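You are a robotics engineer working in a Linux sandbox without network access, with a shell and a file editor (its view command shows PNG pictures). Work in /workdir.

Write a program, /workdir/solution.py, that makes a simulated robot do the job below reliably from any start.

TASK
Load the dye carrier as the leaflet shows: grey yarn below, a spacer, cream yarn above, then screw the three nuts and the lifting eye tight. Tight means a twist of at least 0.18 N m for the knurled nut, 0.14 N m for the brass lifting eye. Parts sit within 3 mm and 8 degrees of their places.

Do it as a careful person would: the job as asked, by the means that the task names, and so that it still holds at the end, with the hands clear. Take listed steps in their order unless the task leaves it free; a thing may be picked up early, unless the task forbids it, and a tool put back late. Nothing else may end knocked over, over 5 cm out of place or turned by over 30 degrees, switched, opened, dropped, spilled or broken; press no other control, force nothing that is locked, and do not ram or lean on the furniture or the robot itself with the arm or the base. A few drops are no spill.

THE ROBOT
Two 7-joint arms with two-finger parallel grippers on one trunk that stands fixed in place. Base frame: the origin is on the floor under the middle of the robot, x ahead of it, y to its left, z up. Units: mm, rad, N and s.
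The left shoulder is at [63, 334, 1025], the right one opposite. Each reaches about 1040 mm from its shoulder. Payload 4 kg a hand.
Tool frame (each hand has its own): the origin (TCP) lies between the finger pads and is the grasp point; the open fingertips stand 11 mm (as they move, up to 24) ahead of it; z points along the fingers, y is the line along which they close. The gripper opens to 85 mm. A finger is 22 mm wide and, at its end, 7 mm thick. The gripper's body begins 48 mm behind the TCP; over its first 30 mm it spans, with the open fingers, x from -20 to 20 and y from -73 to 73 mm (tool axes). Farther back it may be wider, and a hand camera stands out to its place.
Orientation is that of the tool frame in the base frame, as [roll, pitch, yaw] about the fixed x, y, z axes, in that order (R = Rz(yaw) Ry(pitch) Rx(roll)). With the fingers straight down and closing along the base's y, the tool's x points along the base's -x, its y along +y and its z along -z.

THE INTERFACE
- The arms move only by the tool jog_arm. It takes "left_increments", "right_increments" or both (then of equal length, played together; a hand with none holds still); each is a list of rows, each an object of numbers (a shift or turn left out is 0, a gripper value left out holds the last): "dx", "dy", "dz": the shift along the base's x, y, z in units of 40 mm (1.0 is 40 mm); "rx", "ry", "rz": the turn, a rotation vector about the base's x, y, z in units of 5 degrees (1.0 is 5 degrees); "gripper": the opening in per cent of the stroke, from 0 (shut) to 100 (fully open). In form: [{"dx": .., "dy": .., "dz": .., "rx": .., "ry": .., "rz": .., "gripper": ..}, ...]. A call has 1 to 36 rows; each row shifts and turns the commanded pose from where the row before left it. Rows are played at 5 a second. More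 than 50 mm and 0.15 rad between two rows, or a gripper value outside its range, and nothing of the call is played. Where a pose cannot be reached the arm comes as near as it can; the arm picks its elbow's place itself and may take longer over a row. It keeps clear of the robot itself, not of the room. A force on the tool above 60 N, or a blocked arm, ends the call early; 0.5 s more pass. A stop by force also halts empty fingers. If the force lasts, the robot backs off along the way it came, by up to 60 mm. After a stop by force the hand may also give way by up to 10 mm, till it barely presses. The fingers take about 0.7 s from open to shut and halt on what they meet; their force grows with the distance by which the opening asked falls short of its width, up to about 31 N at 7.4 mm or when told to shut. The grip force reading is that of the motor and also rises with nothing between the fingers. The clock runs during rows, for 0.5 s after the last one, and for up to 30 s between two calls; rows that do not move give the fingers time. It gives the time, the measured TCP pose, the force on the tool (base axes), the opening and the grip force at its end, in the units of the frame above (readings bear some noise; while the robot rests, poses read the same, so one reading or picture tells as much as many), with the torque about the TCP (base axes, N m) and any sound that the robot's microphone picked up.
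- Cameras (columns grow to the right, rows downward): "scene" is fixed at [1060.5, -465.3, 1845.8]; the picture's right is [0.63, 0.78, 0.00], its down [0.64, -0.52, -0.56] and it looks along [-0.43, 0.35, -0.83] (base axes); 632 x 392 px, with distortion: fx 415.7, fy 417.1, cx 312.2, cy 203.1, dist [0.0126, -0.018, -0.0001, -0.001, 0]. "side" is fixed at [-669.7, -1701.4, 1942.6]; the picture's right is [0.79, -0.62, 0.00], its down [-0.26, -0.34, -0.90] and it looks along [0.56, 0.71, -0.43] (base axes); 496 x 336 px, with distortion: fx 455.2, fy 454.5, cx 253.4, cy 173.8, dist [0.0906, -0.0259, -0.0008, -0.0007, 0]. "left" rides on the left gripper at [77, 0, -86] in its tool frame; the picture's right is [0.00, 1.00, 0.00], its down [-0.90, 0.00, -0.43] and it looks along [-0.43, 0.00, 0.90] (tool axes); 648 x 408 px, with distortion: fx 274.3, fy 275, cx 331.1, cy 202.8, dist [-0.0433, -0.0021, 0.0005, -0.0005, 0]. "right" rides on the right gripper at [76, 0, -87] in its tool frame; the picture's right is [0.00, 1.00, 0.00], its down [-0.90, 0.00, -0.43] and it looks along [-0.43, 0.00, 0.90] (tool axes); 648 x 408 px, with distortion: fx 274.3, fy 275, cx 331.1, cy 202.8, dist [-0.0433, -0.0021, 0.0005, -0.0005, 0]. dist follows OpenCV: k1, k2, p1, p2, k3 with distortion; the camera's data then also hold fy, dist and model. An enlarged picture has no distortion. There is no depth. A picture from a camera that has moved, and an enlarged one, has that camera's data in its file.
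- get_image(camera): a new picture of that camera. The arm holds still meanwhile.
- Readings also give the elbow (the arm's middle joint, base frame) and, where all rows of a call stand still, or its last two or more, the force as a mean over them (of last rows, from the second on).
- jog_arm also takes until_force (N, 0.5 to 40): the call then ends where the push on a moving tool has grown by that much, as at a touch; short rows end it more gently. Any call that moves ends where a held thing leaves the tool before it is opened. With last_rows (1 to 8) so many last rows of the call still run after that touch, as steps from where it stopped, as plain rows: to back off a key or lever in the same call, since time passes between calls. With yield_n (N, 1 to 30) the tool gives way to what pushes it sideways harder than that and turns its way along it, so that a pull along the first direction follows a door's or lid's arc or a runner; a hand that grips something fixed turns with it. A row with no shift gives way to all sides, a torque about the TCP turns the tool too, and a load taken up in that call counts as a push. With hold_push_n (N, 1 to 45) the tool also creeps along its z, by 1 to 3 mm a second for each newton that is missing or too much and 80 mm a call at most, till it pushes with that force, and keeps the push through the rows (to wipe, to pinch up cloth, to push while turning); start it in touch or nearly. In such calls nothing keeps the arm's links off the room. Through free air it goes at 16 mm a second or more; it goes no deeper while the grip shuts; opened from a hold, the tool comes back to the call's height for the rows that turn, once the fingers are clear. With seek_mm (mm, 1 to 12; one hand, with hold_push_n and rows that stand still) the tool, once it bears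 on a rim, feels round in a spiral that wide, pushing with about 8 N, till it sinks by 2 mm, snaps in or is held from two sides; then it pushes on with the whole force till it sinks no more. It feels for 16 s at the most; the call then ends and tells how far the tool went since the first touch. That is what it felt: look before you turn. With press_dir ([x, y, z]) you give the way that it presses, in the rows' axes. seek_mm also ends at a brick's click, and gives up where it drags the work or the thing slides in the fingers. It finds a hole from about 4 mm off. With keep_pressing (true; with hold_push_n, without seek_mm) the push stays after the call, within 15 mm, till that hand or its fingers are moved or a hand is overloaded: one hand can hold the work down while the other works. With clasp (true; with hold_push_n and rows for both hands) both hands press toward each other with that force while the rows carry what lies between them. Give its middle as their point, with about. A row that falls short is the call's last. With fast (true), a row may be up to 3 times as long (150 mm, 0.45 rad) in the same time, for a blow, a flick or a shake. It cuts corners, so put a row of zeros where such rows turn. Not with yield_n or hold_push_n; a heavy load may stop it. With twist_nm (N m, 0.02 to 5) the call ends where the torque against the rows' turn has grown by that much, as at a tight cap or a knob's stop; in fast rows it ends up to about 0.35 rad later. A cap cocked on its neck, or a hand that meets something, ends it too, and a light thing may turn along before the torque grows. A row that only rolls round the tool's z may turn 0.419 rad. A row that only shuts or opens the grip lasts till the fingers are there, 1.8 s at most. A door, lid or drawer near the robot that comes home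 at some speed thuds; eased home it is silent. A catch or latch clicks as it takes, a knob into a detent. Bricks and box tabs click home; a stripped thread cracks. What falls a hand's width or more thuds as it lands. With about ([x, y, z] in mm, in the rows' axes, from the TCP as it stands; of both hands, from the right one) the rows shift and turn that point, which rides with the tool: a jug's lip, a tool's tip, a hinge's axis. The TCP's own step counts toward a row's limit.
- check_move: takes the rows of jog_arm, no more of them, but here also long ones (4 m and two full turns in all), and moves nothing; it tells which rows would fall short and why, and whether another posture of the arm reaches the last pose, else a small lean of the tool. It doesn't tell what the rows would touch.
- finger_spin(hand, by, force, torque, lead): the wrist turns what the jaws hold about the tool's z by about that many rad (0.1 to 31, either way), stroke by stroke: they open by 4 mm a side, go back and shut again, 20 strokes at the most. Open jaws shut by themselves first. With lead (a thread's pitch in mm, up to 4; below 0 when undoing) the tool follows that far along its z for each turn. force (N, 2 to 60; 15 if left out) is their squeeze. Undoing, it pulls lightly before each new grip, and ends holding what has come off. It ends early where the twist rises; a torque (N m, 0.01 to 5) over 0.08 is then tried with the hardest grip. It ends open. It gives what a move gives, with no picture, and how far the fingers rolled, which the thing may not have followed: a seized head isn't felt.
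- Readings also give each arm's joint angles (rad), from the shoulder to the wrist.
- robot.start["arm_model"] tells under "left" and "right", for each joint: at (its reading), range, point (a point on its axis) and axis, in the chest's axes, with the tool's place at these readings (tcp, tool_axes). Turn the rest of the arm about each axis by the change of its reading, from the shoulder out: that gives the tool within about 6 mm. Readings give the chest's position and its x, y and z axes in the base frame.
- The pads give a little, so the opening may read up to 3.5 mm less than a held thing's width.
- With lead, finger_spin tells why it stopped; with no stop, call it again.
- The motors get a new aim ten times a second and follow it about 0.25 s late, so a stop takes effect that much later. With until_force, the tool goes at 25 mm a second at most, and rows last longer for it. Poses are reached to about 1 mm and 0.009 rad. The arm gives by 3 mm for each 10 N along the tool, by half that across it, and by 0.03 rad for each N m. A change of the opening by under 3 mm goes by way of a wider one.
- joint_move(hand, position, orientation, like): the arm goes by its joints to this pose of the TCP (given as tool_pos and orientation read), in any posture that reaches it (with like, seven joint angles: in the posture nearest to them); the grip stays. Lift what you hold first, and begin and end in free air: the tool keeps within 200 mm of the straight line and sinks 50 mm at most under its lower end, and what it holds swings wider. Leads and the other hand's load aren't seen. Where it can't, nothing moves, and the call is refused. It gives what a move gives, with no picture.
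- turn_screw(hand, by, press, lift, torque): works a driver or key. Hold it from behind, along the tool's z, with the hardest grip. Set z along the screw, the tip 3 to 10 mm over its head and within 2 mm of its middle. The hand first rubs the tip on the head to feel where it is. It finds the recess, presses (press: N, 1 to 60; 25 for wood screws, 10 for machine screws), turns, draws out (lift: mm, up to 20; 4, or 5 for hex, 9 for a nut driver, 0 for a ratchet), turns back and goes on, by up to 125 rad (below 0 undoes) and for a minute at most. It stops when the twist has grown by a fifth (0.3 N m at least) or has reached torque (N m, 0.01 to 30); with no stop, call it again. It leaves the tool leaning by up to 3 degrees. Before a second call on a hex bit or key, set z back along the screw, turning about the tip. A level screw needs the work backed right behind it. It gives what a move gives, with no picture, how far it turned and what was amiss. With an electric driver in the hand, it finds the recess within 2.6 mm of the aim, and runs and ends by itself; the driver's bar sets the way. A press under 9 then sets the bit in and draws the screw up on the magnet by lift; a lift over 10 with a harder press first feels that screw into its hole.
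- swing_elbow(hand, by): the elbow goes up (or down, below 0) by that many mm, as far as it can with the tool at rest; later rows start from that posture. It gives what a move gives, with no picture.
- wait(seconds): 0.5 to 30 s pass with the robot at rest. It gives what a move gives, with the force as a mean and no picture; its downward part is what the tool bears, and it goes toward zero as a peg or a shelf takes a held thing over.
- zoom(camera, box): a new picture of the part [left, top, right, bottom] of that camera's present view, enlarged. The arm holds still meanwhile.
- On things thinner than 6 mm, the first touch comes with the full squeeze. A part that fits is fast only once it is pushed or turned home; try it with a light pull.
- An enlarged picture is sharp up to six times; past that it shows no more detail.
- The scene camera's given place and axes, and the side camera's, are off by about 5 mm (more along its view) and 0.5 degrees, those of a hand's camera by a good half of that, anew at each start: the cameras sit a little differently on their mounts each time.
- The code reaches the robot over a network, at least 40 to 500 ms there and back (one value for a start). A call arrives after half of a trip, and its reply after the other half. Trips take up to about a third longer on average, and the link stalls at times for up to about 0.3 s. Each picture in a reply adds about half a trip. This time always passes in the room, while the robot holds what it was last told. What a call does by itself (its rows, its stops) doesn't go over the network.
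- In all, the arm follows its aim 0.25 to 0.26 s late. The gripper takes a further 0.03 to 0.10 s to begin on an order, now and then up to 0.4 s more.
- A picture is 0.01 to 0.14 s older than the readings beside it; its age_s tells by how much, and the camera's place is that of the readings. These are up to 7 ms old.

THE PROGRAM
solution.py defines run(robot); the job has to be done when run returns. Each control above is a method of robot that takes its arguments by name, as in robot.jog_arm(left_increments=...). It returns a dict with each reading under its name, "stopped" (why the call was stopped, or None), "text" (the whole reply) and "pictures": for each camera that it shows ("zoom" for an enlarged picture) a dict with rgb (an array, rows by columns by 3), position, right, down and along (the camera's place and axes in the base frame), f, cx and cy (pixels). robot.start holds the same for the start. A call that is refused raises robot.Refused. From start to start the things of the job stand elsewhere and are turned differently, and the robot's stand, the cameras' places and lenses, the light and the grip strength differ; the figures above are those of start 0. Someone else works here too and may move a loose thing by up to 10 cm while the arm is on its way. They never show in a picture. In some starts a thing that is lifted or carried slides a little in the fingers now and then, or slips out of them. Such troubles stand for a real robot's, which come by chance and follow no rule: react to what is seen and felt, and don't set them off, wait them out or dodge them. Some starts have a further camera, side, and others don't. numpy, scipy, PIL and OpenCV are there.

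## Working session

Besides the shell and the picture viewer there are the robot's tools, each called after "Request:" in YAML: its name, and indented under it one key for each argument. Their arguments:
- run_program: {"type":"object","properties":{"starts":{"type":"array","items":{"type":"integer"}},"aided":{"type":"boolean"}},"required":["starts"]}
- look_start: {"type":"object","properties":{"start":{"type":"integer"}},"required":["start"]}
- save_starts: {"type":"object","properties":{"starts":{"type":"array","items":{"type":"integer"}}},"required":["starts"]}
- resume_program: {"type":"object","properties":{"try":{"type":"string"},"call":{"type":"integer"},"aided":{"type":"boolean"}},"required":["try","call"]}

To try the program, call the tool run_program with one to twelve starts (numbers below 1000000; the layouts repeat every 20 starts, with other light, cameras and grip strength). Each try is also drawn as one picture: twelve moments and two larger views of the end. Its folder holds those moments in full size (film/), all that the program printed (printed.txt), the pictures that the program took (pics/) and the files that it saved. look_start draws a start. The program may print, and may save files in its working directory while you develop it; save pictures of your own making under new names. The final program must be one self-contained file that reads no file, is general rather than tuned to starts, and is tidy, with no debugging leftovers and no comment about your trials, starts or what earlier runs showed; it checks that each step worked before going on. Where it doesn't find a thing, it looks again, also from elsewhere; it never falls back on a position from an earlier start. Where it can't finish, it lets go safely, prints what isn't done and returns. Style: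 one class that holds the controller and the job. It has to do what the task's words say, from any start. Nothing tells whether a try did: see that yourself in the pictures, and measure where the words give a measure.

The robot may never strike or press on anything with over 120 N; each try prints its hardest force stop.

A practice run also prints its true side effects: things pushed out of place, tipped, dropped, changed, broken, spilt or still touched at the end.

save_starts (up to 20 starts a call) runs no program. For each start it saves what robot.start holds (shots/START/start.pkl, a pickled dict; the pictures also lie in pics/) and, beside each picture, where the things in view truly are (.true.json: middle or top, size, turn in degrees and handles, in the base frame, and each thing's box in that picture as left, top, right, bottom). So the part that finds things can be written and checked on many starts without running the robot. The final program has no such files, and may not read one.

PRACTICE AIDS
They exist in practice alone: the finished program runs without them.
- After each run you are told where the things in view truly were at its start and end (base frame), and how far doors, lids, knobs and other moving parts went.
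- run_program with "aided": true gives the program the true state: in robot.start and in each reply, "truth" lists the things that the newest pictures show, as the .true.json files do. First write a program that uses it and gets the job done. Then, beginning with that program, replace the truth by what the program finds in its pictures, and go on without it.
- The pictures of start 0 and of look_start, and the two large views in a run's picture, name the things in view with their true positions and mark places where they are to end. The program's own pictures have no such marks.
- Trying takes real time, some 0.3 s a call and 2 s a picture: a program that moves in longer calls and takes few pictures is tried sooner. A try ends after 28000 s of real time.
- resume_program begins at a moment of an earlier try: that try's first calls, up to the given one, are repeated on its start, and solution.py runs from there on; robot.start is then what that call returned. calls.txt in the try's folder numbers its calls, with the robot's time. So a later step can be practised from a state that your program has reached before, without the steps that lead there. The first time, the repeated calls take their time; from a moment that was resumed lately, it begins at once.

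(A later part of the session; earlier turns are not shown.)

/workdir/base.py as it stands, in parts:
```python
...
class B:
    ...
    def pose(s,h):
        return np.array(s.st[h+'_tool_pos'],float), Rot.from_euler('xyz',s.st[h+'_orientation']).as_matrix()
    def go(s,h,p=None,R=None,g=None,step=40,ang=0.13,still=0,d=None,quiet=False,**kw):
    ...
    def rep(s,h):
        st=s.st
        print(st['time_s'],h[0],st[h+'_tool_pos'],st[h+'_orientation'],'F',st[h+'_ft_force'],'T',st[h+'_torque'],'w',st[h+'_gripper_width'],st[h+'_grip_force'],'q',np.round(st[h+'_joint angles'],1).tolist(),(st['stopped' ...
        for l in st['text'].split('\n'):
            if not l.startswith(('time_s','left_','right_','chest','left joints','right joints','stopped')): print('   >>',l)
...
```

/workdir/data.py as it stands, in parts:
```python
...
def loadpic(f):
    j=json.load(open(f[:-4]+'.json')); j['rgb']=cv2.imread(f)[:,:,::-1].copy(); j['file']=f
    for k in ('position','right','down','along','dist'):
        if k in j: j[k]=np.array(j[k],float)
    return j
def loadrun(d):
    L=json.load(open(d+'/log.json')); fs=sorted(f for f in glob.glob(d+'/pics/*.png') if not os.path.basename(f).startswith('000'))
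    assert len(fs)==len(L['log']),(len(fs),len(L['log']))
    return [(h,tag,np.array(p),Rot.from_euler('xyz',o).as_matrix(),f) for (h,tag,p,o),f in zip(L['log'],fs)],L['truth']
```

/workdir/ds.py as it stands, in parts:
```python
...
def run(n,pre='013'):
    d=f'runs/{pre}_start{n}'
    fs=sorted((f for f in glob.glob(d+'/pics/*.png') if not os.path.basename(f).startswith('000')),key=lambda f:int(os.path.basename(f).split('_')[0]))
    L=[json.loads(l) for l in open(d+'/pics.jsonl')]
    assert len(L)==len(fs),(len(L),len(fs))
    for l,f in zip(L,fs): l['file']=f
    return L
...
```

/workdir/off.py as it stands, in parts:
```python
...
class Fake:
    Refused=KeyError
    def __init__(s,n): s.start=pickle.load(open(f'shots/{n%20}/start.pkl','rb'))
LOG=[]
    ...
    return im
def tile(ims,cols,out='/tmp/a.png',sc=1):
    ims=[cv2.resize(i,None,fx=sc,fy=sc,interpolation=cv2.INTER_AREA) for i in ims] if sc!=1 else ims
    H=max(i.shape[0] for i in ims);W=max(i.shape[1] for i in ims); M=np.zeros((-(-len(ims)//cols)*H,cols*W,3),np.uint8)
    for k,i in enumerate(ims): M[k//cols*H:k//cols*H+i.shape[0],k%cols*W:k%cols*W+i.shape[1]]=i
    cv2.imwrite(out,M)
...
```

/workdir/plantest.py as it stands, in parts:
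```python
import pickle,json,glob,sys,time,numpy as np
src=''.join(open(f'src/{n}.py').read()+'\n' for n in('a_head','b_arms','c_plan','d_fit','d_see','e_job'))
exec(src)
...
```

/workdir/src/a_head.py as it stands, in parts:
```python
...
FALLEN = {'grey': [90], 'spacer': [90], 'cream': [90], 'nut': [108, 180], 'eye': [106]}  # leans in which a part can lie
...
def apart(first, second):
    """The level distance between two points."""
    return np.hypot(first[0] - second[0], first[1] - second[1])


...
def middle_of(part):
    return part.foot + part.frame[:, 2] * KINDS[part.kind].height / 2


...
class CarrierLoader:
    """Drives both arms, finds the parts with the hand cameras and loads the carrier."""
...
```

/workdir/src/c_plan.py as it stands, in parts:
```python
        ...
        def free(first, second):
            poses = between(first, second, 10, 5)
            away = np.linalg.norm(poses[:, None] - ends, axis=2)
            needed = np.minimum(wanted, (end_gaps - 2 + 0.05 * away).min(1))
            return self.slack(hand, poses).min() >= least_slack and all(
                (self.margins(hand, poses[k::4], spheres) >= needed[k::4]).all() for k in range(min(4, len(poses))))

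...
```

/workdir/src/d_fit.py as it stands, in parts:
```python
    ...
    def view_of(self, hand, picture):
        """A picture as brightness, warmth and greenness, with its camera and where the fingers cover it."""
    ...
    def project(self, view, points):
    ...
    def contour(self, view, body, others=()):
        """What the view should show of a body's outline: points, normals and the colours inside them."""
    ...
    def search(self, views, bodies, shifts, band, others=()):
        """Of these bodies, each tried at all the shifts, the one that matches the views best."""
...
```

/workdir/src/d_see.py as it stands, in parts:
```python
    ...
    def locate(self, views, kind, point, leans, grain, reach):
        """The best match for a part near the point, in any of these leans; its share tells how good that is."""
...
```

Request:
run_program:
  starts: [4,6,8,9,10,13,15,17]
  aided: true

```text
start 4: the program ran to its end; ended at 324 s after 182 calls; force stops 0; side effects: none; picture: runs/015_start4/film.png
truly, at the start (base frame, mm): grey yarn package middle [559.0, 8.0, 874.0], turned -49.0 degrees; cream yarn package middle [477.0, -85.0, 874.0], turned 89.0 degrees; orange spacer middle [481.0, 106.0, 856.0], turned 4.0 degrees; grey yarn package middle [659.0, -20.0, 874.0], turned 31.0 degrees; cream yarn package middle [643.0, -470.0, 874.0], turned 3.0 degrees; orange spacer middle [473.0, 0.0, 856.0], turned -51.0 degrees; grey yarn package middle [686.0, 139.0, 874.0], turned 179.0 degrees; cream yarn package middle [541.0, -535.0, 874.0], turned 144.0 degrees; orange spacer middle [611.0, 137.0, 856.0], turned -157.0 degrees; knurled nut middle [511.0, -430.0, 859.0], turned -111.0 degrees; knurled nut middle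 [783.0, -219.0, 859.0], turned -72.0 degrees; knurled nut middle [541.0, -323.0, 859.0], turned -84.0 degrees; brass lifting eye middle [575.0, -445.0, 875.0], turned 90.0 degrees; dye carrier middle [610.0, -170.0, 939.0], turned -90.0 degrees
truly, at the end (base frame, mm): grey yarn package middle [545.0, 122.0, 874.0], turned 136.0 degrees; cream yarn package middle [477.0, -85.0, 874.0], turned 89.0 degrees; orange spacer middle [481.0, 106.0, 856.0], turned 4.0 degrees; grey yarn package middle [659.0, -20.0, 874.0], turned 31.0 degrees; cream yarn package middle [643.0, -470.0, 874.0], turned 3.0 degrees; orange spacer middle [473.0, 0.0, 856.0], turned -51.0 degrees; grey yarn package middle [686.0, 139.0, 874.0], turned 179.0 degrees; cream yarn package middle [541.0, -535.0, 874.0], turned 144.0 degrees; orange spacer middle [611.0, 137.0, 856.0], turned -157.0 degrees; knurled nut middle [744.0, -348.0, 859.0], turned -66.0 degrees; knurled nut middle [783.0, -219.0, 859.0], turned -72.0 degrees; knurled nut middle [541.0, -323.0, 859.0], turned -84.0 degrees; brass lifting eye middle [560.0, -6.0, 875.0], turned 72.0 degrees; leaflet middle [554.0, 438.0, 983.0], turned -90.0 degrees; dye carrier middle [610.0, -170.0, 939.0], turned -90.0 degrees
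truly, parts that move: yarn scale tare button slides from 0 (shut) to 2 (open) mm: -0 at the start, -0 to -0 on the way, -0 at the end; lint roller drum turns from 0 (shut) to 360 (open) degrees: -0 at the start, -0 to -0 on the way, -0 at the end
round 0 188 12 [('eye', [518.0, -259.0], -0.3)]
round 1 245 13 [('grey', [544.0, 121.0], 0.0), ('nut', [713.0, -606.0], -1.0)]
setback the nut is not where it was seen
round 2 323 13 []

start 6: the program ran to its end; ended at 338 s after 163 calls; force stops 0; side effects: none; picture: runs/015_start6/film.png
truly, at the start (base frame, mm): grey yarn package middle [590.0, 233.0, 874.0], turned -105.0 degrees; cream yarn package middle [661.0, -259.0, 874.0], turned 7.0 degrees; orange spacer middle [474.0, 92.0, 856.0], turned -176.0 degrees; grey yarn package middle [793.0, -42.0, 874.0], turned 26.0 degrees; cream yarn package middle [528.0, -308.0, 874.0], turned 55.0 degrees; orange spacer middle [502.0, 164.0, 856.0], turned 110.0 degrees; grey yarn package middle [477.0, 276.0, 874.0], turned -102.0 degrees; cream yarn package middle [526.0, -406.0, 874.0], turned -30.0 degrees; orange spacer middle [698.0, 300.0, 856.0], turned 71.0 degrees; knurled nut middle [476.0, -200.0, 859.0], turned -56.0 degrees; knurled nut middle [547.0, -193.0, 859.0], turned 65.0 degrees; knurled nut middle [456.0, -47.0, 859.0], turned 146.0 degrees; brass lifting eye middle [686.0, -140.0, 875.0], turned -124.0 degrees; dye carrier middle [610.0, -20.0, 939.0], turned -90.0 degrees; leaflet middle [570.0, 568.0, 983.0], turned -84.0 degrees
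truly, at the end (base frame, mm): grey yarn package middle [590.0, 233.0, 874.0], turned -105.0 degrees; cream yarn package middle [661.0, -259.0, 874.0], turned 7.0 degrees; orange spacer middle [474.0, 92.0, 856.0], turned -176.0 degrees; grey yarn package middle [793.0, -42.0, 874.0], turned 26.0 degrees; cream yarn package middle [528.0, -308.0, 874.0], turned 55.0 degrees; orange spacer middle [502.0, 164.0, 856.0], turned 110.0 degrees; grey yarn package middle [501.0, -106.0, 874.0], turned 148.0 degrees; cream yarn package middle [526.0, -406.0, 874.0], turned -30.0 degrees; orange spacer middle [698.0, 300.0, 856.0], turned 71.0 degrees; knurled nut middle [476.0, -200.0, 859.0], turned -56.0 degrees; knurled nut middle [547.0, -193.0, 859.0], turned 65.0 degrees; knurled nut middle [458.0, 4.0, 859.0], turned 98.0 degrees; brass lifting eye middle [727.0, -147.0, 866.0], turned 87.0 degrees; dye carrier middle [610.0, -20.0, 939.0], turned -90.0 degrees; leaflet middle [570.0, 568.0, 983.0], turned -84.0 degrees
truly, parts that move: yarn scale tare button slides from 0 (shut) to 2 (open) mm: -0 at the start, -0 to -0 on the way, -0 at the end
round 0 255 13 [('grey', [500.0, -109.0], 0.0), ('nut', [459.0, 6.0], -1.0)]
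setback the nut is not where it was seen
round 1 338 13 []

start 8: the program ran to its end; ended at 492 s after 239 calls; force stops 0; side effects: none; picture: runs/015_start8/film.png
truly, at the start (base frame, mm): grey yarn package middle [549.0, 111.0, 874.0], turned 124.0 degrees; cream yarn package middle [585.0, -361.0, 874.0], turned -121.0 degrees; orange spacer middle [442.0, 17.0, 856.0], turned -14.0 degrees; grey yarn package middle [463.0, 150.0, 874.0], turned 35.0 degrees; cream yarn package middle [595.0, -487.0, 874.0], turned 89.0 degrees; orange spacer middle [661.0, 81.0, 856.0], turned -118.0 degrees; grey yarn package middle [723.0, 261.0, 874.0], turned -174.0 degrees; cream yarn package middle [449.0, -376.0, 874.0], turned 171.0 degrees; orange spacer middle [678.0, 7.0, 856.0], turned -76.0 degrees; knurled nut middle [498.0, -264.0, 859.0], turned 116.0 degrees; knurled nut middle [412.0, -215.0, 859.0], turned 87.0 degrees; knurled nut middle [434.0, -48.0, 859.0], turned -10.0 degrees; brass lifting eye middle [779.0, -198.0, 875.0], turned 98.0 degrees; dye carrier middle [560.0, -120.0, 939.0], turned -90.0 degrees; leaflet middle [506.0, 481.0, 983.0], turned -87.0 degrees; navy yarn ball middle [756.0, 26.0, 873.0], turned -173.0 degrees
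truly, at the end (base frame, mm): grey yarn package middle [549.0, 111.0, 874.0], turned 124.0 degrees; cream yarn package middle [585.0, -361.0, 874.0], turned -121.0 degrees; orange spacer middle [414.0, -214.0, 856.0], turned -87.0 degrees; grey yarn package middle [463.0, 150.0, 874.0], turned 35.0 degrees; cream yarn package middle [595.0, -487.0, 874.0], turned 89.0 degrees; orange spacer middle [661.0, 81.0, 856.0], turned -118.0 degrees; grey yarn package middle [723.0, 261.0, 874.0], turned -174.0 degrees; cream yarn package middle [449.0, -376.0, 874.0], turned 171.0 degrees; orange spacer middle [678.0, 7.0, 856.0], turned -76.0 degrees; knurled nut middle [498.0, -264.0, 859.0], turned 116.0 degrees; knurled nut middle [455.0, -127.0, 859.0], turned 50.0 degrees; knurled nut middle [434.0, -48.0, 859.0], turned -10.0 degrees; brass lifting eye middle [686.0, -340.0, 883.0], turned 33.0 degrees; wad of wool waste middle [500.0, -735.0, 857.0], turned -40.0 degrees; wad of wool waste middle [445.0, -705.0, 857.0], turned 10.0 degrees; wad of wool waste middle [560.0, -715.0, 857.0], turned -90.0 degrees
truly, parts that move: yarn scale tare button slides from 0 (shut) to 2 (open) mm: -0 at the start, -0 to -0 on the way, -0 at the end; lint roller drum turns from 0 (shut) to 360 (open) degrees: -0 at the start, -0 to -0 on the way, -0 at the end
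round 0 247 13 [('spacer', [426.0, -121.0], 0.0), ('nut', [730.0, -101.0], -1.0)]
round 1 357 13 [('nut', [466.0, 7.0], -1.0)]
round 2 422 13 [('nut', [663.0, -557.0], -1.0)]
setback the nut is not where it was seen
round 3 468 13 [('nut', [501.0, -728.0], -1.0)]
setback the nut is not where it was seen

start 9: the program ran to its end; ended at 417 s after 231 calls; force stops 0; side effects: none; picture: runs/015_start9/film.png
truly, at the start (base frame, mm): grey yarn package middle [521.0, 14.0, 874.0], turned 175.0 degrees; cream yarn package middle [484.0, -474.0, 874.0], turned -102.0 degrees; orange spacer middle [771.0, -134.0, 856.0], turned 59.0 degrees; grey yarn package middle [607.0, 64.0, 874.0], turned 85.0 degrees; cream yarn package middle [753.0, -241.0, 874.0], turned -20.0 degrees; orange spacer middle [489.0, 92.0, 856.0], turned -12.0 degrees; grey yarn package middle [691.0, 191.0, 874.0], turned -178.0 degrees; cream yarn package middle [635.0, -448.0, 874.0], turned -18.0 degrees; orange spacer middle [587.0, 190.0, 856.0], turned -54.0 degrees; knurled nut middle [641.0, -559.0, 859.0], turned -33.0 degrees; knurled nut middle [625.0, -274.0, 859.0], turned -23.0 degrees; knurled nut middle [488.0, -317.0, 859.0], turned -68.0 degrees; brass lifting eye middle [494.0, -202.0, 875.0], turned 5.0 degrees; dye carrier middle [610.0, -120.0, 939.0], turned -90.0 degrees; navy yarn ball middle [806.0, 26.0, 873.0], turned -173.0 degrees; leaflet middle [533.0, 449.0, 983.0], turned -90.0 degrees
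truly, at the end (base frame, mm): grey yarn package middle [521.0, 14.0, 874.0], turned 175.0 degrees; cream yarn package middle [484.0, -474.0, 874.0], turned -102.0 degrees; orange spacer middle [771.0, -134.0, 856.0], turned 59.0 degrees; grey yarn package middle [607.0, 64.0, 874.0], turned 85.0 degrees; cream yarn package middle [753.0, -241.0, 874.0], turned -20.0 degrees; orange spacer middle [492.0, -58.0, 856.0], turned -117.0 degrees; grey yarn package middle [691.0, 191.0, 874.0], turned -178.0 degrees; cream yarn package middle [635.0, -448.0, 874.0], turned -18.0 degrees; orange spacer middle [587.0, 190.0, 856.0], turned -54.0 degrees; knurled nut middle [641.0, -559.0, 859.0], turned -33.0 degrees; knurled nut middle [625.0, -274.0, 859.0], turned -23.0 degrees; knurled nut middle [445.0, 104.0, 859.0], turned -160.0 degrees; brass lifting eye middle [501.0, -198.0, 866.0], turned -175.0 degrees; dye carrier middle [610.0, -120.0, 939.0], turned -90.0 degrees; yarn scale tare button middle [758.0, -461.0, 869.0], slid to -0.0 (shut 0.0, open 2.0); navy yarn ball middle [806.0, 26.0, 873.0], turned -173.0 degrees
truly, parts that move: yarn scale tare button slides from 0 (shut) to 2 (open) mm: -0 at the start, -0 to -0 on the way, -0 at the end
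round 0 185 13 [('spacer', [485.0, -50.0], 0.0), ('nut', [503.0, -332.0], -1.0)]
round 1 278 13 [('nut', [578.0, -494.0], -1.0)]
round 2 332 13 [('nut', [580.0, -489.0], -1.0)]
round 3 400 13 [('eye', [504.0, -202.0], -0.3)]
setback the lifting eye is not where it was seen

start 10: the program ran to its end; ended at 354 s after 201 calls; force stops 0; side effects: none; picture: runs/015_start10/film.png
truly, at the start (base frame, mm): grey yarn package middle [622.0, 206.0, 874.0], turned 41.0 degrees; cream yarn package middle [610.0, -273.0, 874.0], turned 1.0 degrees; orange spacer middle [481.0, 49.0, 856.0], turned -80.0 degrees; grey yarn package middle [477.0, -27.0, 874.0], turned -75.0 degrees; cream yarn package middle [745.0, -164.0, 874.0], turned 94.0 degrees; orange spacer middle [555.0, 64.0, 856.0], turned -16.0 degrees; grey yarn package middle [642.0, 106.0, 874.0], turned 100.0 degrees; cream yarn package middle [531.0, -207.0, 874.0], turned -116.0 degrees; orange spacer middle [465.0, 205.0, 856.0], turned -103.0 degrees; knurled nut middle [712.0, 70.0, 859.0], turned -68.0 degrees; knurled nut middle [573.0, -385.0, 859.0], turned -28.0 degrees; knurled nut middle [484.0, -335.0, 859.0], turned 149.0 degrees; brass lifting eye middle [668.0, -435.0, 875.0], turned 89.0 degrees; dye carrier middle [610.0, -70.0, 939.0], turned -90.0 degrees; leaflet middle [580.0, 506.0, 983.0], turned -94.0 degrees
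truly, at the end (base frame, mm): grey yarn package middle [622.0, 206.0, 874.0], turned 41.0 degrees; cream yarn package middle [610.0, -273.0, 874.0], turned 1.0 degrees; orange spacer middle [481.0, 49.0, 856.0], turned -80.0 degrees; grey yarn package middle [484.0, -332.0, 874.0], turned 114.0 degrees; cream yarn package middle [745.0, -164.0, 874.0], turned 94.0 degrees; orange spacer middle [555.0, 64.0, 856.0], turned -16.0 degrees; grey yarn package middle [642.0, 106.0, 874.0], turned 100.0 degrees; cream yarn package middle [531.0, -207.0, 874.0], turned -116.0 degrees; orange spacer middle [465.0, 205.0, 856.0], turned -103.0 degrees; knurled nut middle [712.0, 70.0, 859.0], turned -68.0 degrees; knurled nut middle [573.0, -385.0, 859.0], turned -28.0 degrees; knurled nut middle [662.0, -439.0, 865.0], turned 90.0 degrees; brass lifting eye middle [513.0, 134.0, 866.0], turned 168.0 degrees; lint roller middle [802.0, -499.0, 876.0], turned 0.0 degrees; yarn scale tare button middle [758.0, -411.0, 869.0], slid to -0.0 (shut 0.0, open 2.0); lint roller drum middle [858.0, -499.0, 876.0], turned to -0.0 degrees (shut 0.0, open 360.0)
truly, parts that move: yarn scale tare button slides from 0 (shut) to 2 (open) mm: -0 at the start, -0 to -0 on the way, -0 at the end; lint roller drum turns from 0 (shut) to 360 (open) degrees: -0 at the start, -0 to -0 on the way, -0 at the end
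round 0 183 13 [('grey', [475.0, -27.0], 0.0), ('nut', [665.0, -442.0], -0.3)]
setback the nut is not where it was seen
round 1 266 13 [('nut', [550.0, -677.0], -1.0)]
setback the nut is not where it was seen
round 2 310 13 [('nut', [995.0, 545.0], -0.3)]
no plan nut
round 3 341 13 [('nut', [715.0, -504.0], -0.3)]
setback the nut is not where it was seen

start 13: the program crashed; ended at 554 s after 285 calls; force stops 0; side effects: dye nut1 is still touched; picture: runs/015_start13/film.png
truly, at the start (base frame, mm): grey yarn package middle [595.0, 348.0, 874.0], turned -77.0 degrees; cream yarn package middle [559.0, -126.0, 874.0], turned 86.0 degrees; orange spacer middle [473.0, 190.0, 856.0], turned -161.0 degrees; grey yarn package middle [642.0, 221.0, 874.0], turned -59.0 degrees; cream yarn package middle [478.0, 58.0, 874.0], turned -5.0 degrees; orange spacer middle [515.0, 273.0, 856.0], turned 82.0 degrees; grey yarn package middle [683.0, 299.0, 874.0], turned -177.0 degrees; cream yarn package middle [465.0, -157.0, 874.0], turned -121.0 degrees; orange spacer middle [810.0, 399.0, 856.0], turned 40.0 degrees; knurled nut middle [620.0, -212.0, 859.0], turned 26.0 degrees; knurled nut middle [541.0, -206.0, 859.0], turned -14.0 degrees; knurled nut middle [649.0, -300.0, 859.0], turned 121.0 degrees; brass lifting eye middle [546.0, 169.0, 875.0], turned -138.0 degrees; dye carrier middle [610.0, 30.0, 939.0], turned -90.0 degrees; yarn scale tare button middle [758.0, -311.0, 869.0], slid to -0.0 (shut 0.0, open 2.0)
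truly, at the end (base frame, mm): grey yarn package middle [545.0, 168.0, 874.0], turned 76.0 degrees; cream yarn package middle [559.0, -126.0, 874.0], turned 86.0 degrees; orange spacer middle [473.0, 190.0, 856.0], turned -161.0 degrees; grey yarn package middle [642.0, 221.0, 874.0], turned -59.0 degrees; cream yarn package middle [478.0, 58.0, 874.0], turned -5.0 degrees; orange spacer middle [515.0, 273.0, 856.0], turned 82.0 degrees; grey yarn package middle [683.0, 299.0, 874.0], turned -177.0 degrees; cream yarn package middle [465.0, -157.0, 874.0], turned -121.0 degrees; orange spacer middle [810.0, 399.0, 856.0], turned 40.0 degrees; knurled nut middle [620.0, -212.0, 859.0], turned 26.0 degrees; knurled nut middle [423.0, -266.0, 1211.0], turned -167.0 degrees; knurled nut middle [649.0, -300.0, 859.0], turned 121.0 degrees; brass lifting eye middle [469.0, -50.0, 875.0], turned -68.0 degrees; leaflet middle [567.0, 632.0, 983.0], turned -89.0 degrees
truly, parts that move: yarn scale tare button slides from 0 (shut) to 2 (open) mm: -0 at the start, -0 to -0 on the way, -0 at the end
round 0 231 13 [('grey', [467.0, -48.0], 0.0), ('nut', [476.0, 125.0], -1.0)]
round 1 330 13 [('nut', [544.0, -180.0], -1.0), ('eye', [609.0, 341.0], -0.3)]
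setback the place of a part stays unsure
round 2 420 13 [('nut', [549.0, -179.0], -1.0), ('eye', [609.0, 341.0], -0.3)]
round 3 524 13 [('nut', [541.0, -181.0], -1.0)]
Traceback (most recent call last):
  File "solution.py", line 1388, in run
    try: job.set_down(m.hand)
         ~~~~~~~~~~~~^^^^^^^^
  File "solution.py", line 1073, in set_down
    self.travel(hand, raised(plan.pose, HOVER))
    ~~~~~~~~~~~^^^^^^^^^^^^^^^^^^^^^^^^^^^^^^^^
  File "solution.py", line 359, in travel
    self.reset_posture(hand)
    ~~~~~~~~~~~~~~~~~~^^^^^^
  File "solution.py", line 341, in reset_posture
    self.state = self.robot.joint_move(hand=hand, position=rest[:3].tolist(), orientation=orientation, like=POSTURE)
                 ~~~~~~~~~~~~~~~~~~~~~^^^^^^^^^^^^^^^^^^^^^^^^^^^^^^^^^^^^^^^^^^^^^^^^^^^^^^^^^^^^^^^^^^^^^^^^^^^^^^
  File "solution.py", line 1322, in call
    r = f(**k)
Refused: it found no way there; nothing moved

start 15: the program ran to its end; ended at 531 s after 272 calls; force stops 0; side effects: none; picture: runs/015_start15/film.png
truly, at the start (base frame, mm): grey yarn package middle [521.0, 243.0, 874.0], turned -116.0 degrees; cream yarn package middle [413.0, -345.0, 874.0], turned -33.0 degrees; orange spacer middle [702.0, -83.0, 856.0], turned 72.0 degrees; grey yarn package middle [682.0, 374.0, 874.0], turned -106.0 degrees; cream yarn package middle [541.0, -293.0, 874.0], turned 89.0 degrees; orange spacer middle [419.0, 83.0, 856.0], turned -82.0 degrees; grey yarn package middle [639.0, 119.0, 874.0], turned 94.0 degrees; cream yarn package middle [425.0, -106.0, 874.0], turned 154.0 degrees; orange spacer middle [667.0, 230.0, 856.0], turned -13.0 degrees; knurled nut middle [528.0, 163.0, 859.0], turned -137.0 degrees; knurled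 nut middle [602.0, -212.0, 859.0], turned -4.0 degrees; knurled nut middle [529.0, -193.0, 859.0], turned -75.0 degrees; brass lifting eye middle [540.0, -385.0, 875.0], turned -75.0 degrees; dye carrier middle [560.0, -20.0, 939.0], turned -90.0 degrees; leaflet middle [524.0, 560.0, 983.0], turned -89.0 degrees; navy yarn ball middle [756.0, 126.0, 873.0], turned -173.0 degrees
truly, at the end (base frame, mm): grey yarn package middle [521.0, 243.0, 874.0], turned -116.0 degrees; cream yarn package middle [655.0, -147.0, 874.0], turned -137.0 degrees; orange spacer middle [702.0, -83.0, 856.0], turned 72.0 degrees; grey yarn package middle [682.0, 374.0, 874.0], turned -106.0 degrees; cream yarn package middle [541.0, -293.0, 874.0], turned 89.0 degrees; orange spacer middle [419.0, 83.0, 856.0], turned -82.0 degrees; grey yarn package middle [639.0, 119.0, 874.0], turned 94.0 degrees; cream yarn package middle [425.0, -106.0, 874.0], turned 154.0 degrees; orange spacer middle [667.0, 230.0, 856.0], turned -13.0 degrees; knurled nut middle [443.0, -34.0, 859.0], turned -38.0 degrees; knurled nut middle [602.0, -212.0, 859.0], turned -4.0 degrees; knurled nut middle [529.0, -193.0, 859.0], turned -75.0 degrees; brass lifting eye middle [542.0, -388.0, 875.0], turned -6.0 degrees; dye carrier middle [560.0, -20.0, 939.0], turned -90.0 degrees; navy yarn ball middle [756.0, 126.0, 873.0], turned -173.0 degrees; leaflet middle [524.0, 560.0, 983.0], turned -89.0 degrees
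truly, parts that move: yarn scale tare button slides from 0 (shut) to 2 (open) mm: -0 at the start, -0 to -0 on the way, -0 at the end
round 0 233 12 [('nut', [503.0, -631.0], -0.3), ('eye', [404.0, -20.0], -0.3)]
setback the nut is not where it was seen
round 1 300 12 [('nut', [542.0, -372.0], -1.0), ('eye', [545.0, -438.0], -0.3)]
round 2 390 13 [('cream', [656.0, -146.0], 0.0), ('nut', [504.0, 160.0], -1.0)]
round 3 484 13 [('nut', [454.0, -225.0], -1.0)]

start 17: the program crashed; ended at 171 s after 80 calls; force stops 0; side effects: none; picture: runs/015_start17/film.png
truly, at the start (base frame, mm): grey yarn package middle [636.0, 30.0, 874.0], turned 179.0 degrees; cream yarn package middle [646.0, -397.0, 874.0], turned -97.0 degrees; orange spacer middle [556.0, 18.0, 856.0], turned 155.0 degrees; grey yarn package middle [717.0, 81.0, 874.0], turned 24.0 degrees; cream yarn package middle [562.0, -399.0, 874.0], turned 163.0 degrees; orange spacer middle [464.0, 1.0, 856.0], turned -112.0 degrees; grey yarn package middle [613.0, 106.0, 874.0], turned -151.0 degrees; cream yarn package middle [648.0, -279.0, 874.0], turned 41.0 degrees; orange spacer middle [480.0, 102.0, 856.0], turned 135.0 degrees; knurled nut middle [485.0, -352.0, 859.0], turned -178.0 degrees; knurled nut middle [471.0, -457.0, 859.0], turned -40.0 degrees; knurled nut middle [647.0, -503.0, 859.0], turned -158.0 degrees; brass lifting eye middle [546.0, -319.0, 875.0], turned -77.0 degrees; dye carrier middle [610.0, -120.0, 939.0], turned -90.0 degrees
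truly, at the end (base frame, mm): grey yarn package middle [636.0, 30.0, 874.0], turned 179.0 degrees; cream yarn package middle [646.0, -397.0, 874.0], turned -97.0 degrees; orange spacer middle [556.0, 18.0, 856.0], turned 155.0 degrees; grey yarn package middle [717.0, 81.0, 874.0], turned 24.0 degrees; cream yarn package middle [562.0, -399.0, 874.0], turned 163.0 degrees; orange spacer middle [506.0, -183.0, 856.0], turned -35.0 degrees; grey yarn package middle [613.0, 106.0, 874.0], turned -151.0 degrees; cream yarn package middle [648.0, -279.0, 874.0], turned 41.0 degrees; orange spacer middle [480.0, 102.0, 856.0], turned 135.0 degrees; knurled nut middle [485.0, -352.0, 859.0], turned -178.0 degrees; knurled nut middle [471.0, -455.0, 859.0], turned -55.0 degrees; knurled nut middle [647.0, -503.0, 859.0], turned -158.0 degrees; brass lifting eye middle [575.0, -489.0, 860.0], turned -38.0 degrees; leaflet middle [567.0, 452.0, 983.0], turned -96.0 degrees
truly, parts that move: yarn scale tare button slides from 0 (shut) to 2 (open) mm: -0 at the start, -0 to -0 on the way, -0 at the end
Traceback (most recent call last):
  File "solution.py", line 1379, in run
    job.look_round()
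    ~~~~~~~~~~~~~~^^
  File "solution.py", line 913, in look_round
    views = self.survey(self.random.uniform((-60, -70), (10, 70)) * bool(self.wood))
  File "solution.py", line 892, in survey
    self.take_turn(hand)
    ~~~~~~~~~~~~~~^^^^^^
  File "solution.py", line 351, in take_turn
    self.travel(other, self.rest_pose(other))
    ~~~~~~~~~~~^^^^^^^^^^^^^^^^^^^^^^^^^^^^^^
  File "solution.py", line 362, in travel
    raise RuntimeError(f'the {hand} arm could not get to where it was needed')
RuntimeError: the right arm could not get to where it was needed
```

```bash
cd /workdir; cat > rlog.py <<'EOF'
import sys,json,re
d=sys.argv[1]; t0=float(sys.argv[2]); t1=float(sys.argv[3]) if len(sys.argv)>3 else 1e9
E=[]
for l in open(d+'/log.txt'):
    t=float(l.split()[0])
    if re.search(r' (find_carrier|turn|easel) ',l): continue
    if ' found ' in l and '0.0, 0.' not in l and ', -' not in re.sub(r'\(-?[\d.]+, -?[\d.]+,','',l): continue
    E.append((t,0,re.sub(r'array|\.0\b|\s(?=\s)','',l.rstrip())[:170]))
seen=set()
for l in open(d+'/pics.jsonl'):
    j=json.loads(l)
    for q in j['truth']:
        if q['name'].split()[-1] in('package','spacer','nut','eye') and q['tilt']>8:
            k=(q['name'],tuple(q['centre']),q['tilt'])
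            if k not in seen: seen.add(k); E.append((j['t'],-1,f"{j['t']}    TRUE {q['name'].split()[1]} {q['centre']} tilt {q['tilt']} yaw {q['yaw']}"))
for t,_,l in sorted(E,key=lambda e:e[:2]):
    if t0<=t<=t1: print(l)
EOF
for s in 4 6 17; do echo == $s; python3 rlog.py runs/015_start$s 82; done
```

```text
== 4
== 6
== 17Traceback (most recent call last):
  File "/workdir/rlog.py", line 5, in <module>
    t=float(l.split()[0])
ValueError: could not convert string to float: 'right_tool_pos:'
Traceback (most recent call last):
  File "/workdir/rlog.py", line 5, in <module>
    t=float(l.split()[0])
ValueError: could not convert string to float: 'right_tool_pos:'
Traceback (most recent call last):
  File "/workdir/rlog.py", line 5, in <module>
    t=float(l.split()[0])
ValueError: could not convert string to float: 'right'
```

```bash
cd /workdir; sed -i 's/    t=float(l.split()\[0\])/    if not l[:1].isdigit(): continue\n    t=float(l.split()[0])/' rlog.py; for s in 4 6 17; do echo == $s; python3 rlog.py runs/015_start$s 82; done; grep -h STOP runs/015_*/log.txt | cut -c1-190 | wc -l
```

```text
== 4
85.8 sight grey 0.48 [560.34 8.68 874. ] [-0.54 -0.08 0. ] 1 0
92.4 picked 51 0
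93.5 down 62 [536. 95. 890. 70. 62. 0.]
105 TIPPED grey [545.87 121.67 875.5 ]
105 move ('eye', 'right', None, ([ 570., -437., 881., 118., -30., 0.]))
113.6    TRUE yarn [542.0, 121.0, 876.0] tilt 90 yaw -20.0
113.6 sight eye 0.4 [ 574.7 -443.61 875. ] [ 1.62 -0.73 0. ] 1 1.94
120 picked 25.7 0
121.2 down 62 [ 509. -270. 881. 114. 62. 0.]
131.9 TIPPED eye [ 507.19 -265.28 860.11]
131.9 move ('nut', 'right', None, ([ 517., -433., 882., -42., -30., 0.]))
138.2    TRUE lifting [518.0, -260.0, 860.0] tilt 105 yaw 18.0
138.2 sight nut 0.66 [ 511.45 -428.99 859. ] [-0.25 -0.68 0. ] 1 0
144.4 picked 25.9 0
145.4 down 62 [ 705. -343. 897. -1. 30. 0.]
156.6 TIPPED nut [ 722.24 -343.06 865.78]
156.6 move ('nut', 'right', None, ([ 728., -343., 881., -1., 0., 0.]))
159.6 sight nut 0.19 [ 738.32 -345.24 865.78] [16.08 -2.18 0. ] -0.31 -197.6
159.6 TIPFAIL nut the nut is not where it was seen
169.6 STOP jog_arm out of reach, approached as far as the arm can: row 5 (row 5: joint 1 at its end (1 is at the shoulder); short by 9 mm and 0 rad)
172 STOP jog_arm out of reach, approached as far as the arm can: row 1 (row 1: joint 1 at its end (1 is at the shoulder); short by 24 mm and 0.017 rad)
187.7 move ('eye', 'right', None, ([ 517., -252., 878., -76., -35., 0.]))
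199.2 sight eye 0.45 [ 518.14 -259.04 860.11] [-0.29 -0.06 0. ] -0.28 -70.37
206 picked 25.7 0
207 down 71 [551. -0. 870. -28. 58. 0.]
228.4 STOP jog_arm out of reach, approached as far as the arm can: row 7 (row 7: joint 1 at its end (1 is at the shoulder); short by 8 mm and 0 rad)
244.9 found grey [(660, -18, 1, 0.51), (688, 141, 1, 0.51), (544, 121, 0, 0.24), (911, -656, 0, 0.12)]
244.9 move ('grey', 'left', None, ([ 541., 115., 884., -114., -35., 0.]))
261.1 sight grey 0.29 [542.16 119.14 875.5 ] [-1.5 -2.09 0. ] 0 67.68
267.4 picked 50.6 0
268.5 down 55 [538. 116. 881. 37. 55. 0.]
282.4 move ('nut', 'right', None, ([ 707., -613., 878., -133., -35., 0.]))
295.1 sight nut 0.15 [ 710.29 -590.3 865.78] [-2.99 15.51 7.98] -0.31 78.78
323.4 found nut [(544, -321, 1, 0.53), (785, -218, 1, 0.55), (745, -347, 1, 0.27), (552, -786, 1, 0.15), (743, -344, -0.3, 0.13), (551, -776, -1, 0.17), (716, -607, -0.3,
== 6
83.2 calibrate right 4 0.53 [610.76 -19.13 850.42] 0.07 [-0.08 -2.57 1.37 -0.06 0.05 0.09]
83.2 calibrate left 4 0.53 [610.99 -19.29 849.76] -0.02 [-2.34 0.34 3.68 -0.17 -0.06 0.21]
83.2 calibrate right 4 0.53 [610.9 -19.07 850. ] 0.08 [-0.06 -2.72 1.68 -0.06 0.04 0.09]
83.2 calibrate left 4 0.53 [610.91 -19.22 850. ] -0.01 [-2.32 0.46 3.48 -0.17 -0.06 0.2 ]
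83.2 move ('grey', 'left', None, ([489., 274., 900., -17., -30., 0.]))
92.2 sight grey 0.54 [479.07 275.9 874. ] [ 0.44 -0.76 0. ] 1 0
99.7 picked 50.9 0
100.9 down 62 [ 476. -120. 890. 5. 62. 0.]
115 TIPPED grey [ 502.83 -118.2 875.5 ]
115 move ('eye', 'right', None, ([ 684., -145., 881., -123., -30., 0.]))
125.0    TRUE yarn [502.0, -111.0, 876.0] tilt 90 yaw -85.0
125 sight eye 0.4 [ 684.1 -141.59 875. ] [-3.23 -2.6 0. ] 1 -211.91
132.3 picked 26.1 0
133.6 down 62 [ 728. -155. 882. 87. 58. 0.]
148.8 TIPPED eye [ 728.68 -148.99 860.11]
148.8 move ('nut', 'right', None, ([461., -40., 882., 56., -30., 0.]))
154.4    TRUE lifting [727.0, -147.0, 866.0] tilt 83 yaw 87.0
154.4 sight nut 0.63 [456.14 -46.96 859. ] [-0.87 -1.5 0. ] 1 0
161.8 picked 28 0
163 down 62 [445. -25. 882. -58. 62. 0.]
176.1 TIPPED nut [457. -45.45 865.78]
176.1 move ('nut', 'right', None, ([463., -56., 879., -58., -30., 0.]))
181.0    TRUE nut [441.0, -18.0, 859.0] tilt 180 yaw 31.0
181 sight nut 0.33 [446.47 -26.66 865.78] [-10.53 18.8 0. ] -0.31 -59.34
181 move ('nut', 'right', None, ([440., -16., 879., 121., -30., 0.]))
189.2 sight nut 0.41 [442.42 -18.49 857.8 ] [-4.06 8.16 -7.98] -1 0
189.2 move ('nut', 'left', None, ([ 434., -18., 878., -180., -30., 0.]))
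202.4 sight nut 0.44 [443.12 -17.46 857.8 ] [0.71 1.04 0. ] -1 0
209.8 picked 37.8 0
211 down 62 [ 469. 42. 884. -101. 58. 0.]
223.7 TIPPED nut [465.46 22.79 865.78]
230.6    TRUE nut [458.0, 4.0, 859.0] tilt 180 yaw 98.0
254.8 found grey [(592, 234, 1, 0.6), (795, -40, 1, 0.59), (504, -108, 1, 0.24), (500, -109, 0, 0.36)]
254.8 move ('grey', 'left', None, ([ 494., -110., 884., -175., -35., 0.]))
270.3 sight grey 0.48 [ 502.03 -110.21 875.5 ] [ 1.54 -1.05 0. ] 0 4.99
277.7 picked 50.3 0
279.1 down 55 [ 495. -111. 879. 35. 55. 0.]
295.6 move ('nut', 'right', None, ([459., 15., 878., 90., -35., 0.]))
305.3 sight nut 0.24 [459.6 3.08 857.8 ] [ 0.14 -2.62 0. ] -1 0
316.2 STOP jog_arm out of reach, approached as far as the arm can: row 5 (row 5: joint 1 at its end (1 is at the shoulder); short by 20 mm and 0 rad)
319.3 STOP jog_arm out of reach, approached as far as the arm can: row 1 (row 1: joint 1 at its end (1 is at the shoulder); short by 26 mm and 0.017 rad)
== 17
85.2 calibrate right 4 0.5 [ 610.83 -119. 850.78] 0.12 [-3.61 -0.62 2.44 -0.09 0.1 0.03]
85.2 calibrate left 4 0.52 [ 611.89 -119.44 849.1 ] 0.27 [-1.97 0.61 -1.14 -0.14 0. -0.65]
85.2 calibrate right 4 0.49 [ 611.09 -118.95 850. ] 0.09 [-3.7 -0.94 2.91 -0.1 0.12 0.03]
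85.2 calibrate left 4 0.52 [ 611.59 -119.16 850. ] 0.31 [-1.93 1.11 -1.85 -0.11 0. -0.66]
85.2 move ('spacer', 'left', None, ([466., -4., 878., -79., -30., 0.]))
94.9 sight spacer 0.74 [465.23 2.26 856. ] [ 0.24 -0.39 0. ] 1 0
102.5 picked 38.2 0
103.7 down 62 [ 456. -174. 880. -7. 62. 0.]
117.9 TIPPED spacer [ 476.69 -176.52 869. ]
117.9 move ('eye', 'right', None, ([ 550., -325., 881., -69., -30., 0.]))
127.5 sight eye 0.45 [ 547.05 -320.93 875. ] [-0.09 -2.65 0. ] 1 17
134.9 picked 25.7 0
136.2 down 62 [ 557. -485. 883. 55. 62. 0.]
149.4 TIPPED eye [ 561.21 -478.45 860.11]
149.4 move ('nut', 'right', None, ([ 479., -459., 882., -27., -30., 0.]))
154.9    TRUE lifting [575.0, -489.0, 860.0] tilt 105 yaw -38.0
154.9 sight nut 0.6 [ 471.29 -456.37 859. ] [-1.65 -0.61 0. ] 1 0
162 picked 27.1 0
162 STOP jog_arm stopped in row 2 (right hand): the held thing left the tool; the commanded pose is now the measured one
164.4 TIPFAIL nut the nut did not come up with the hand
164.4 STOP jog_arm stopped in row 1 (right hand): the held thing left the tool; the commanded pose is now the measured one
165.3 STOP jog_arm out of reach, approached as far as the arm can: row 4 (row 4: joint 6 at its end (1 is at the shoulder); short by 18 mm and 0 rad)
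23
```

```bash
cd /workdir; cat > off2.py <<'EOF'
# offline harness for runs with the dev spy
import sys,pickle,time,json,glob,os,numpy as np,cv2,ds
np.set_printoptions(suppress=True,linewidth=200,precision=2)
exec(compile(''.join(open(f'src/{n}.py').read()+'\n' for n in('a_head','b_arms','c_plan','d_fit','d_see','e_job')),'sol','exec'),globals())
class Fake:
    Refused=KeyError
    def __init__(s,n): s.start=pickle.load(open(f'shots/{n%20}/start.pkl','rb'))
LOG=[]
CarrierLoader.note=lambda s,*a: LOG.append(a)
def load(pre,n):
    d=f'runs/{pre}_start{n}'
    fs=sorted((f for f in glob.glob(d+'/pics/*.png') if not os.path.basename(f).startswith('000') and os.path.basename(f)[0].isdigit()),key=lambda f:int(os.path.basename(f).split('_')[0]))
    L=[json.loads(l) for l in open(d+'/pics.jsonl')]
    assert len(L)==len(fs),(len(L),len(fs))
    for l,f in zip(L,fs): l['file']=f
    c=CarrierLoader(Fake(n))
    for l in L:
        if l['wood']: c.wood[l['hand']]=np.array(l['wood']); c.mount[l['hand']]=np.array(l['mount'])
    c.table=L[-1]['table']; c.carrier=np.array(L[-1]['carrier'])
    return c,L
def getview(c,l):
    h=l['hand']; c.state=dict(c.state); c.state[h+'_tool_pos']=l['p']; c.state[h+'_orientation']=Rotation.from_matrix(l['R']).as_euler('xyz'); c.state[h+'_gripper_width']=l['opening']; c.pose[h]=np.array(l['pose']); c.loaded=l['loaded']
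    if l['carrier']: c.carrier=np.array(l['carrier'])
    j=ds.loadpic(l['file']); v=c.view_of(h,j); v.rgb=j['rgb']; return v
def draw(c,v,body,others=(),z=1,im=None,col=(0,255,0)):
    if im is None:
        im=v.rgb[:,:,::-1].copy(); im[v.free==0]=im[v.free==0]*.7+np.array([60,0,0]); im=cv2.resize(im,None,fx=z,fy=z,interpolation=cv2.INTER_CUBIC)
    if body:
        p,n,_=c.contour(v,body,others)
        for a in c.project(v,p): cv2.circle(im,tuple((((a+.5)*z-.5)*16).round().astype(int).tolist()),16,col,-1,cv2.LINE_AA,4)
    return im
def tile(ims,cols,out='/tmp/a.png',sc=1):
    ims=[cv2.resize(i,None,fx=sc,fy=sc,interpolation=cv2.INTER_AREA) for i in ims] if sc!=1 else ims
    H=max(i.shape[0] for i in ims);W=max(i.shape[1] for i in ims); M=np.zeros((-(-len(ims)//cols)*H,cols*W,3),np.uint8)
    for k,i in enumerate(ims): M[k//cols*H:k//cols*H+i.shape[0],k%cols*W:k%cols*W+i.shape[1]]=i
    cv2.imwrite(out,M)
KN={'grey':'grey','cream':'cream','orange':'spacer','knurled':'nut','brass':'eye'}
def kindof(t): return KN.get(t['name'].split()[0]) if t['name'].split()[-1] in('package','spacer','nut','eye') else None
def crop(im,c,v,p,r,z=1,size=260):
    u=(c.project(v,np.array(p,float)[None])[0]+.5)*z; k=r*v.f/np.linalg.norm(v.place-p)*z
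    M=np.array([[size/2/k,0,size/2-u[0]*size/2/k],[0,size/2/k,size/2-u[1]*size/2/k]]); return cv2.warpAffine(im,M,(size,size),flags=cv2.INTER_CUBIC)
def label(im,s): cv2.putText(im,s,(3,14),0,.45,(0,255,255),1); return im
def surveys(L):
    out=[]
    for i,l in enumerate(L):
        if l['tag']=='survey':
            if not out or len(out[-1])==8 or L[i-1]['tag']!='survey': out.append([])
            out[-1].append(l)
    return [s for s in out if len(s)==8]
S15=[4,6,8,9,10,13,15,17]
EOF
cat > t_ly.py <<'EOF'
from off2 import *
ims=[]
for n in S15:
    c,L=load('015',n)
    for l in L:
        if l['tag']!='sight': continue
        v=getview(c,l)
        for t in l['truth']:
            if kindof(t) and t['tilt']>8 and np.linalg.norm(c.project(v,np.array(t['centre'])[None])[0]-np.array(v.free.shape[::-1])/2)<110:
                k=kindof(t); p=c.locate([v],k,np.array(t['centre']),FALLEN[k],2,14); u=c.locate([v],k,np.array(t['centre']),[0],2,14)
                ims.append(label(crop(draw(c,v,[p]),c,v,t['centre'],42),f"{n} {t['tilt']} s{p.share:.2f} up{u.share:.2f} e{apart(middle_of(p),t['centre']):.0f}"))
print(len(ims)); tile(ims[:24],6)
EOF
python3 t_ly.py
```

```text
43
```

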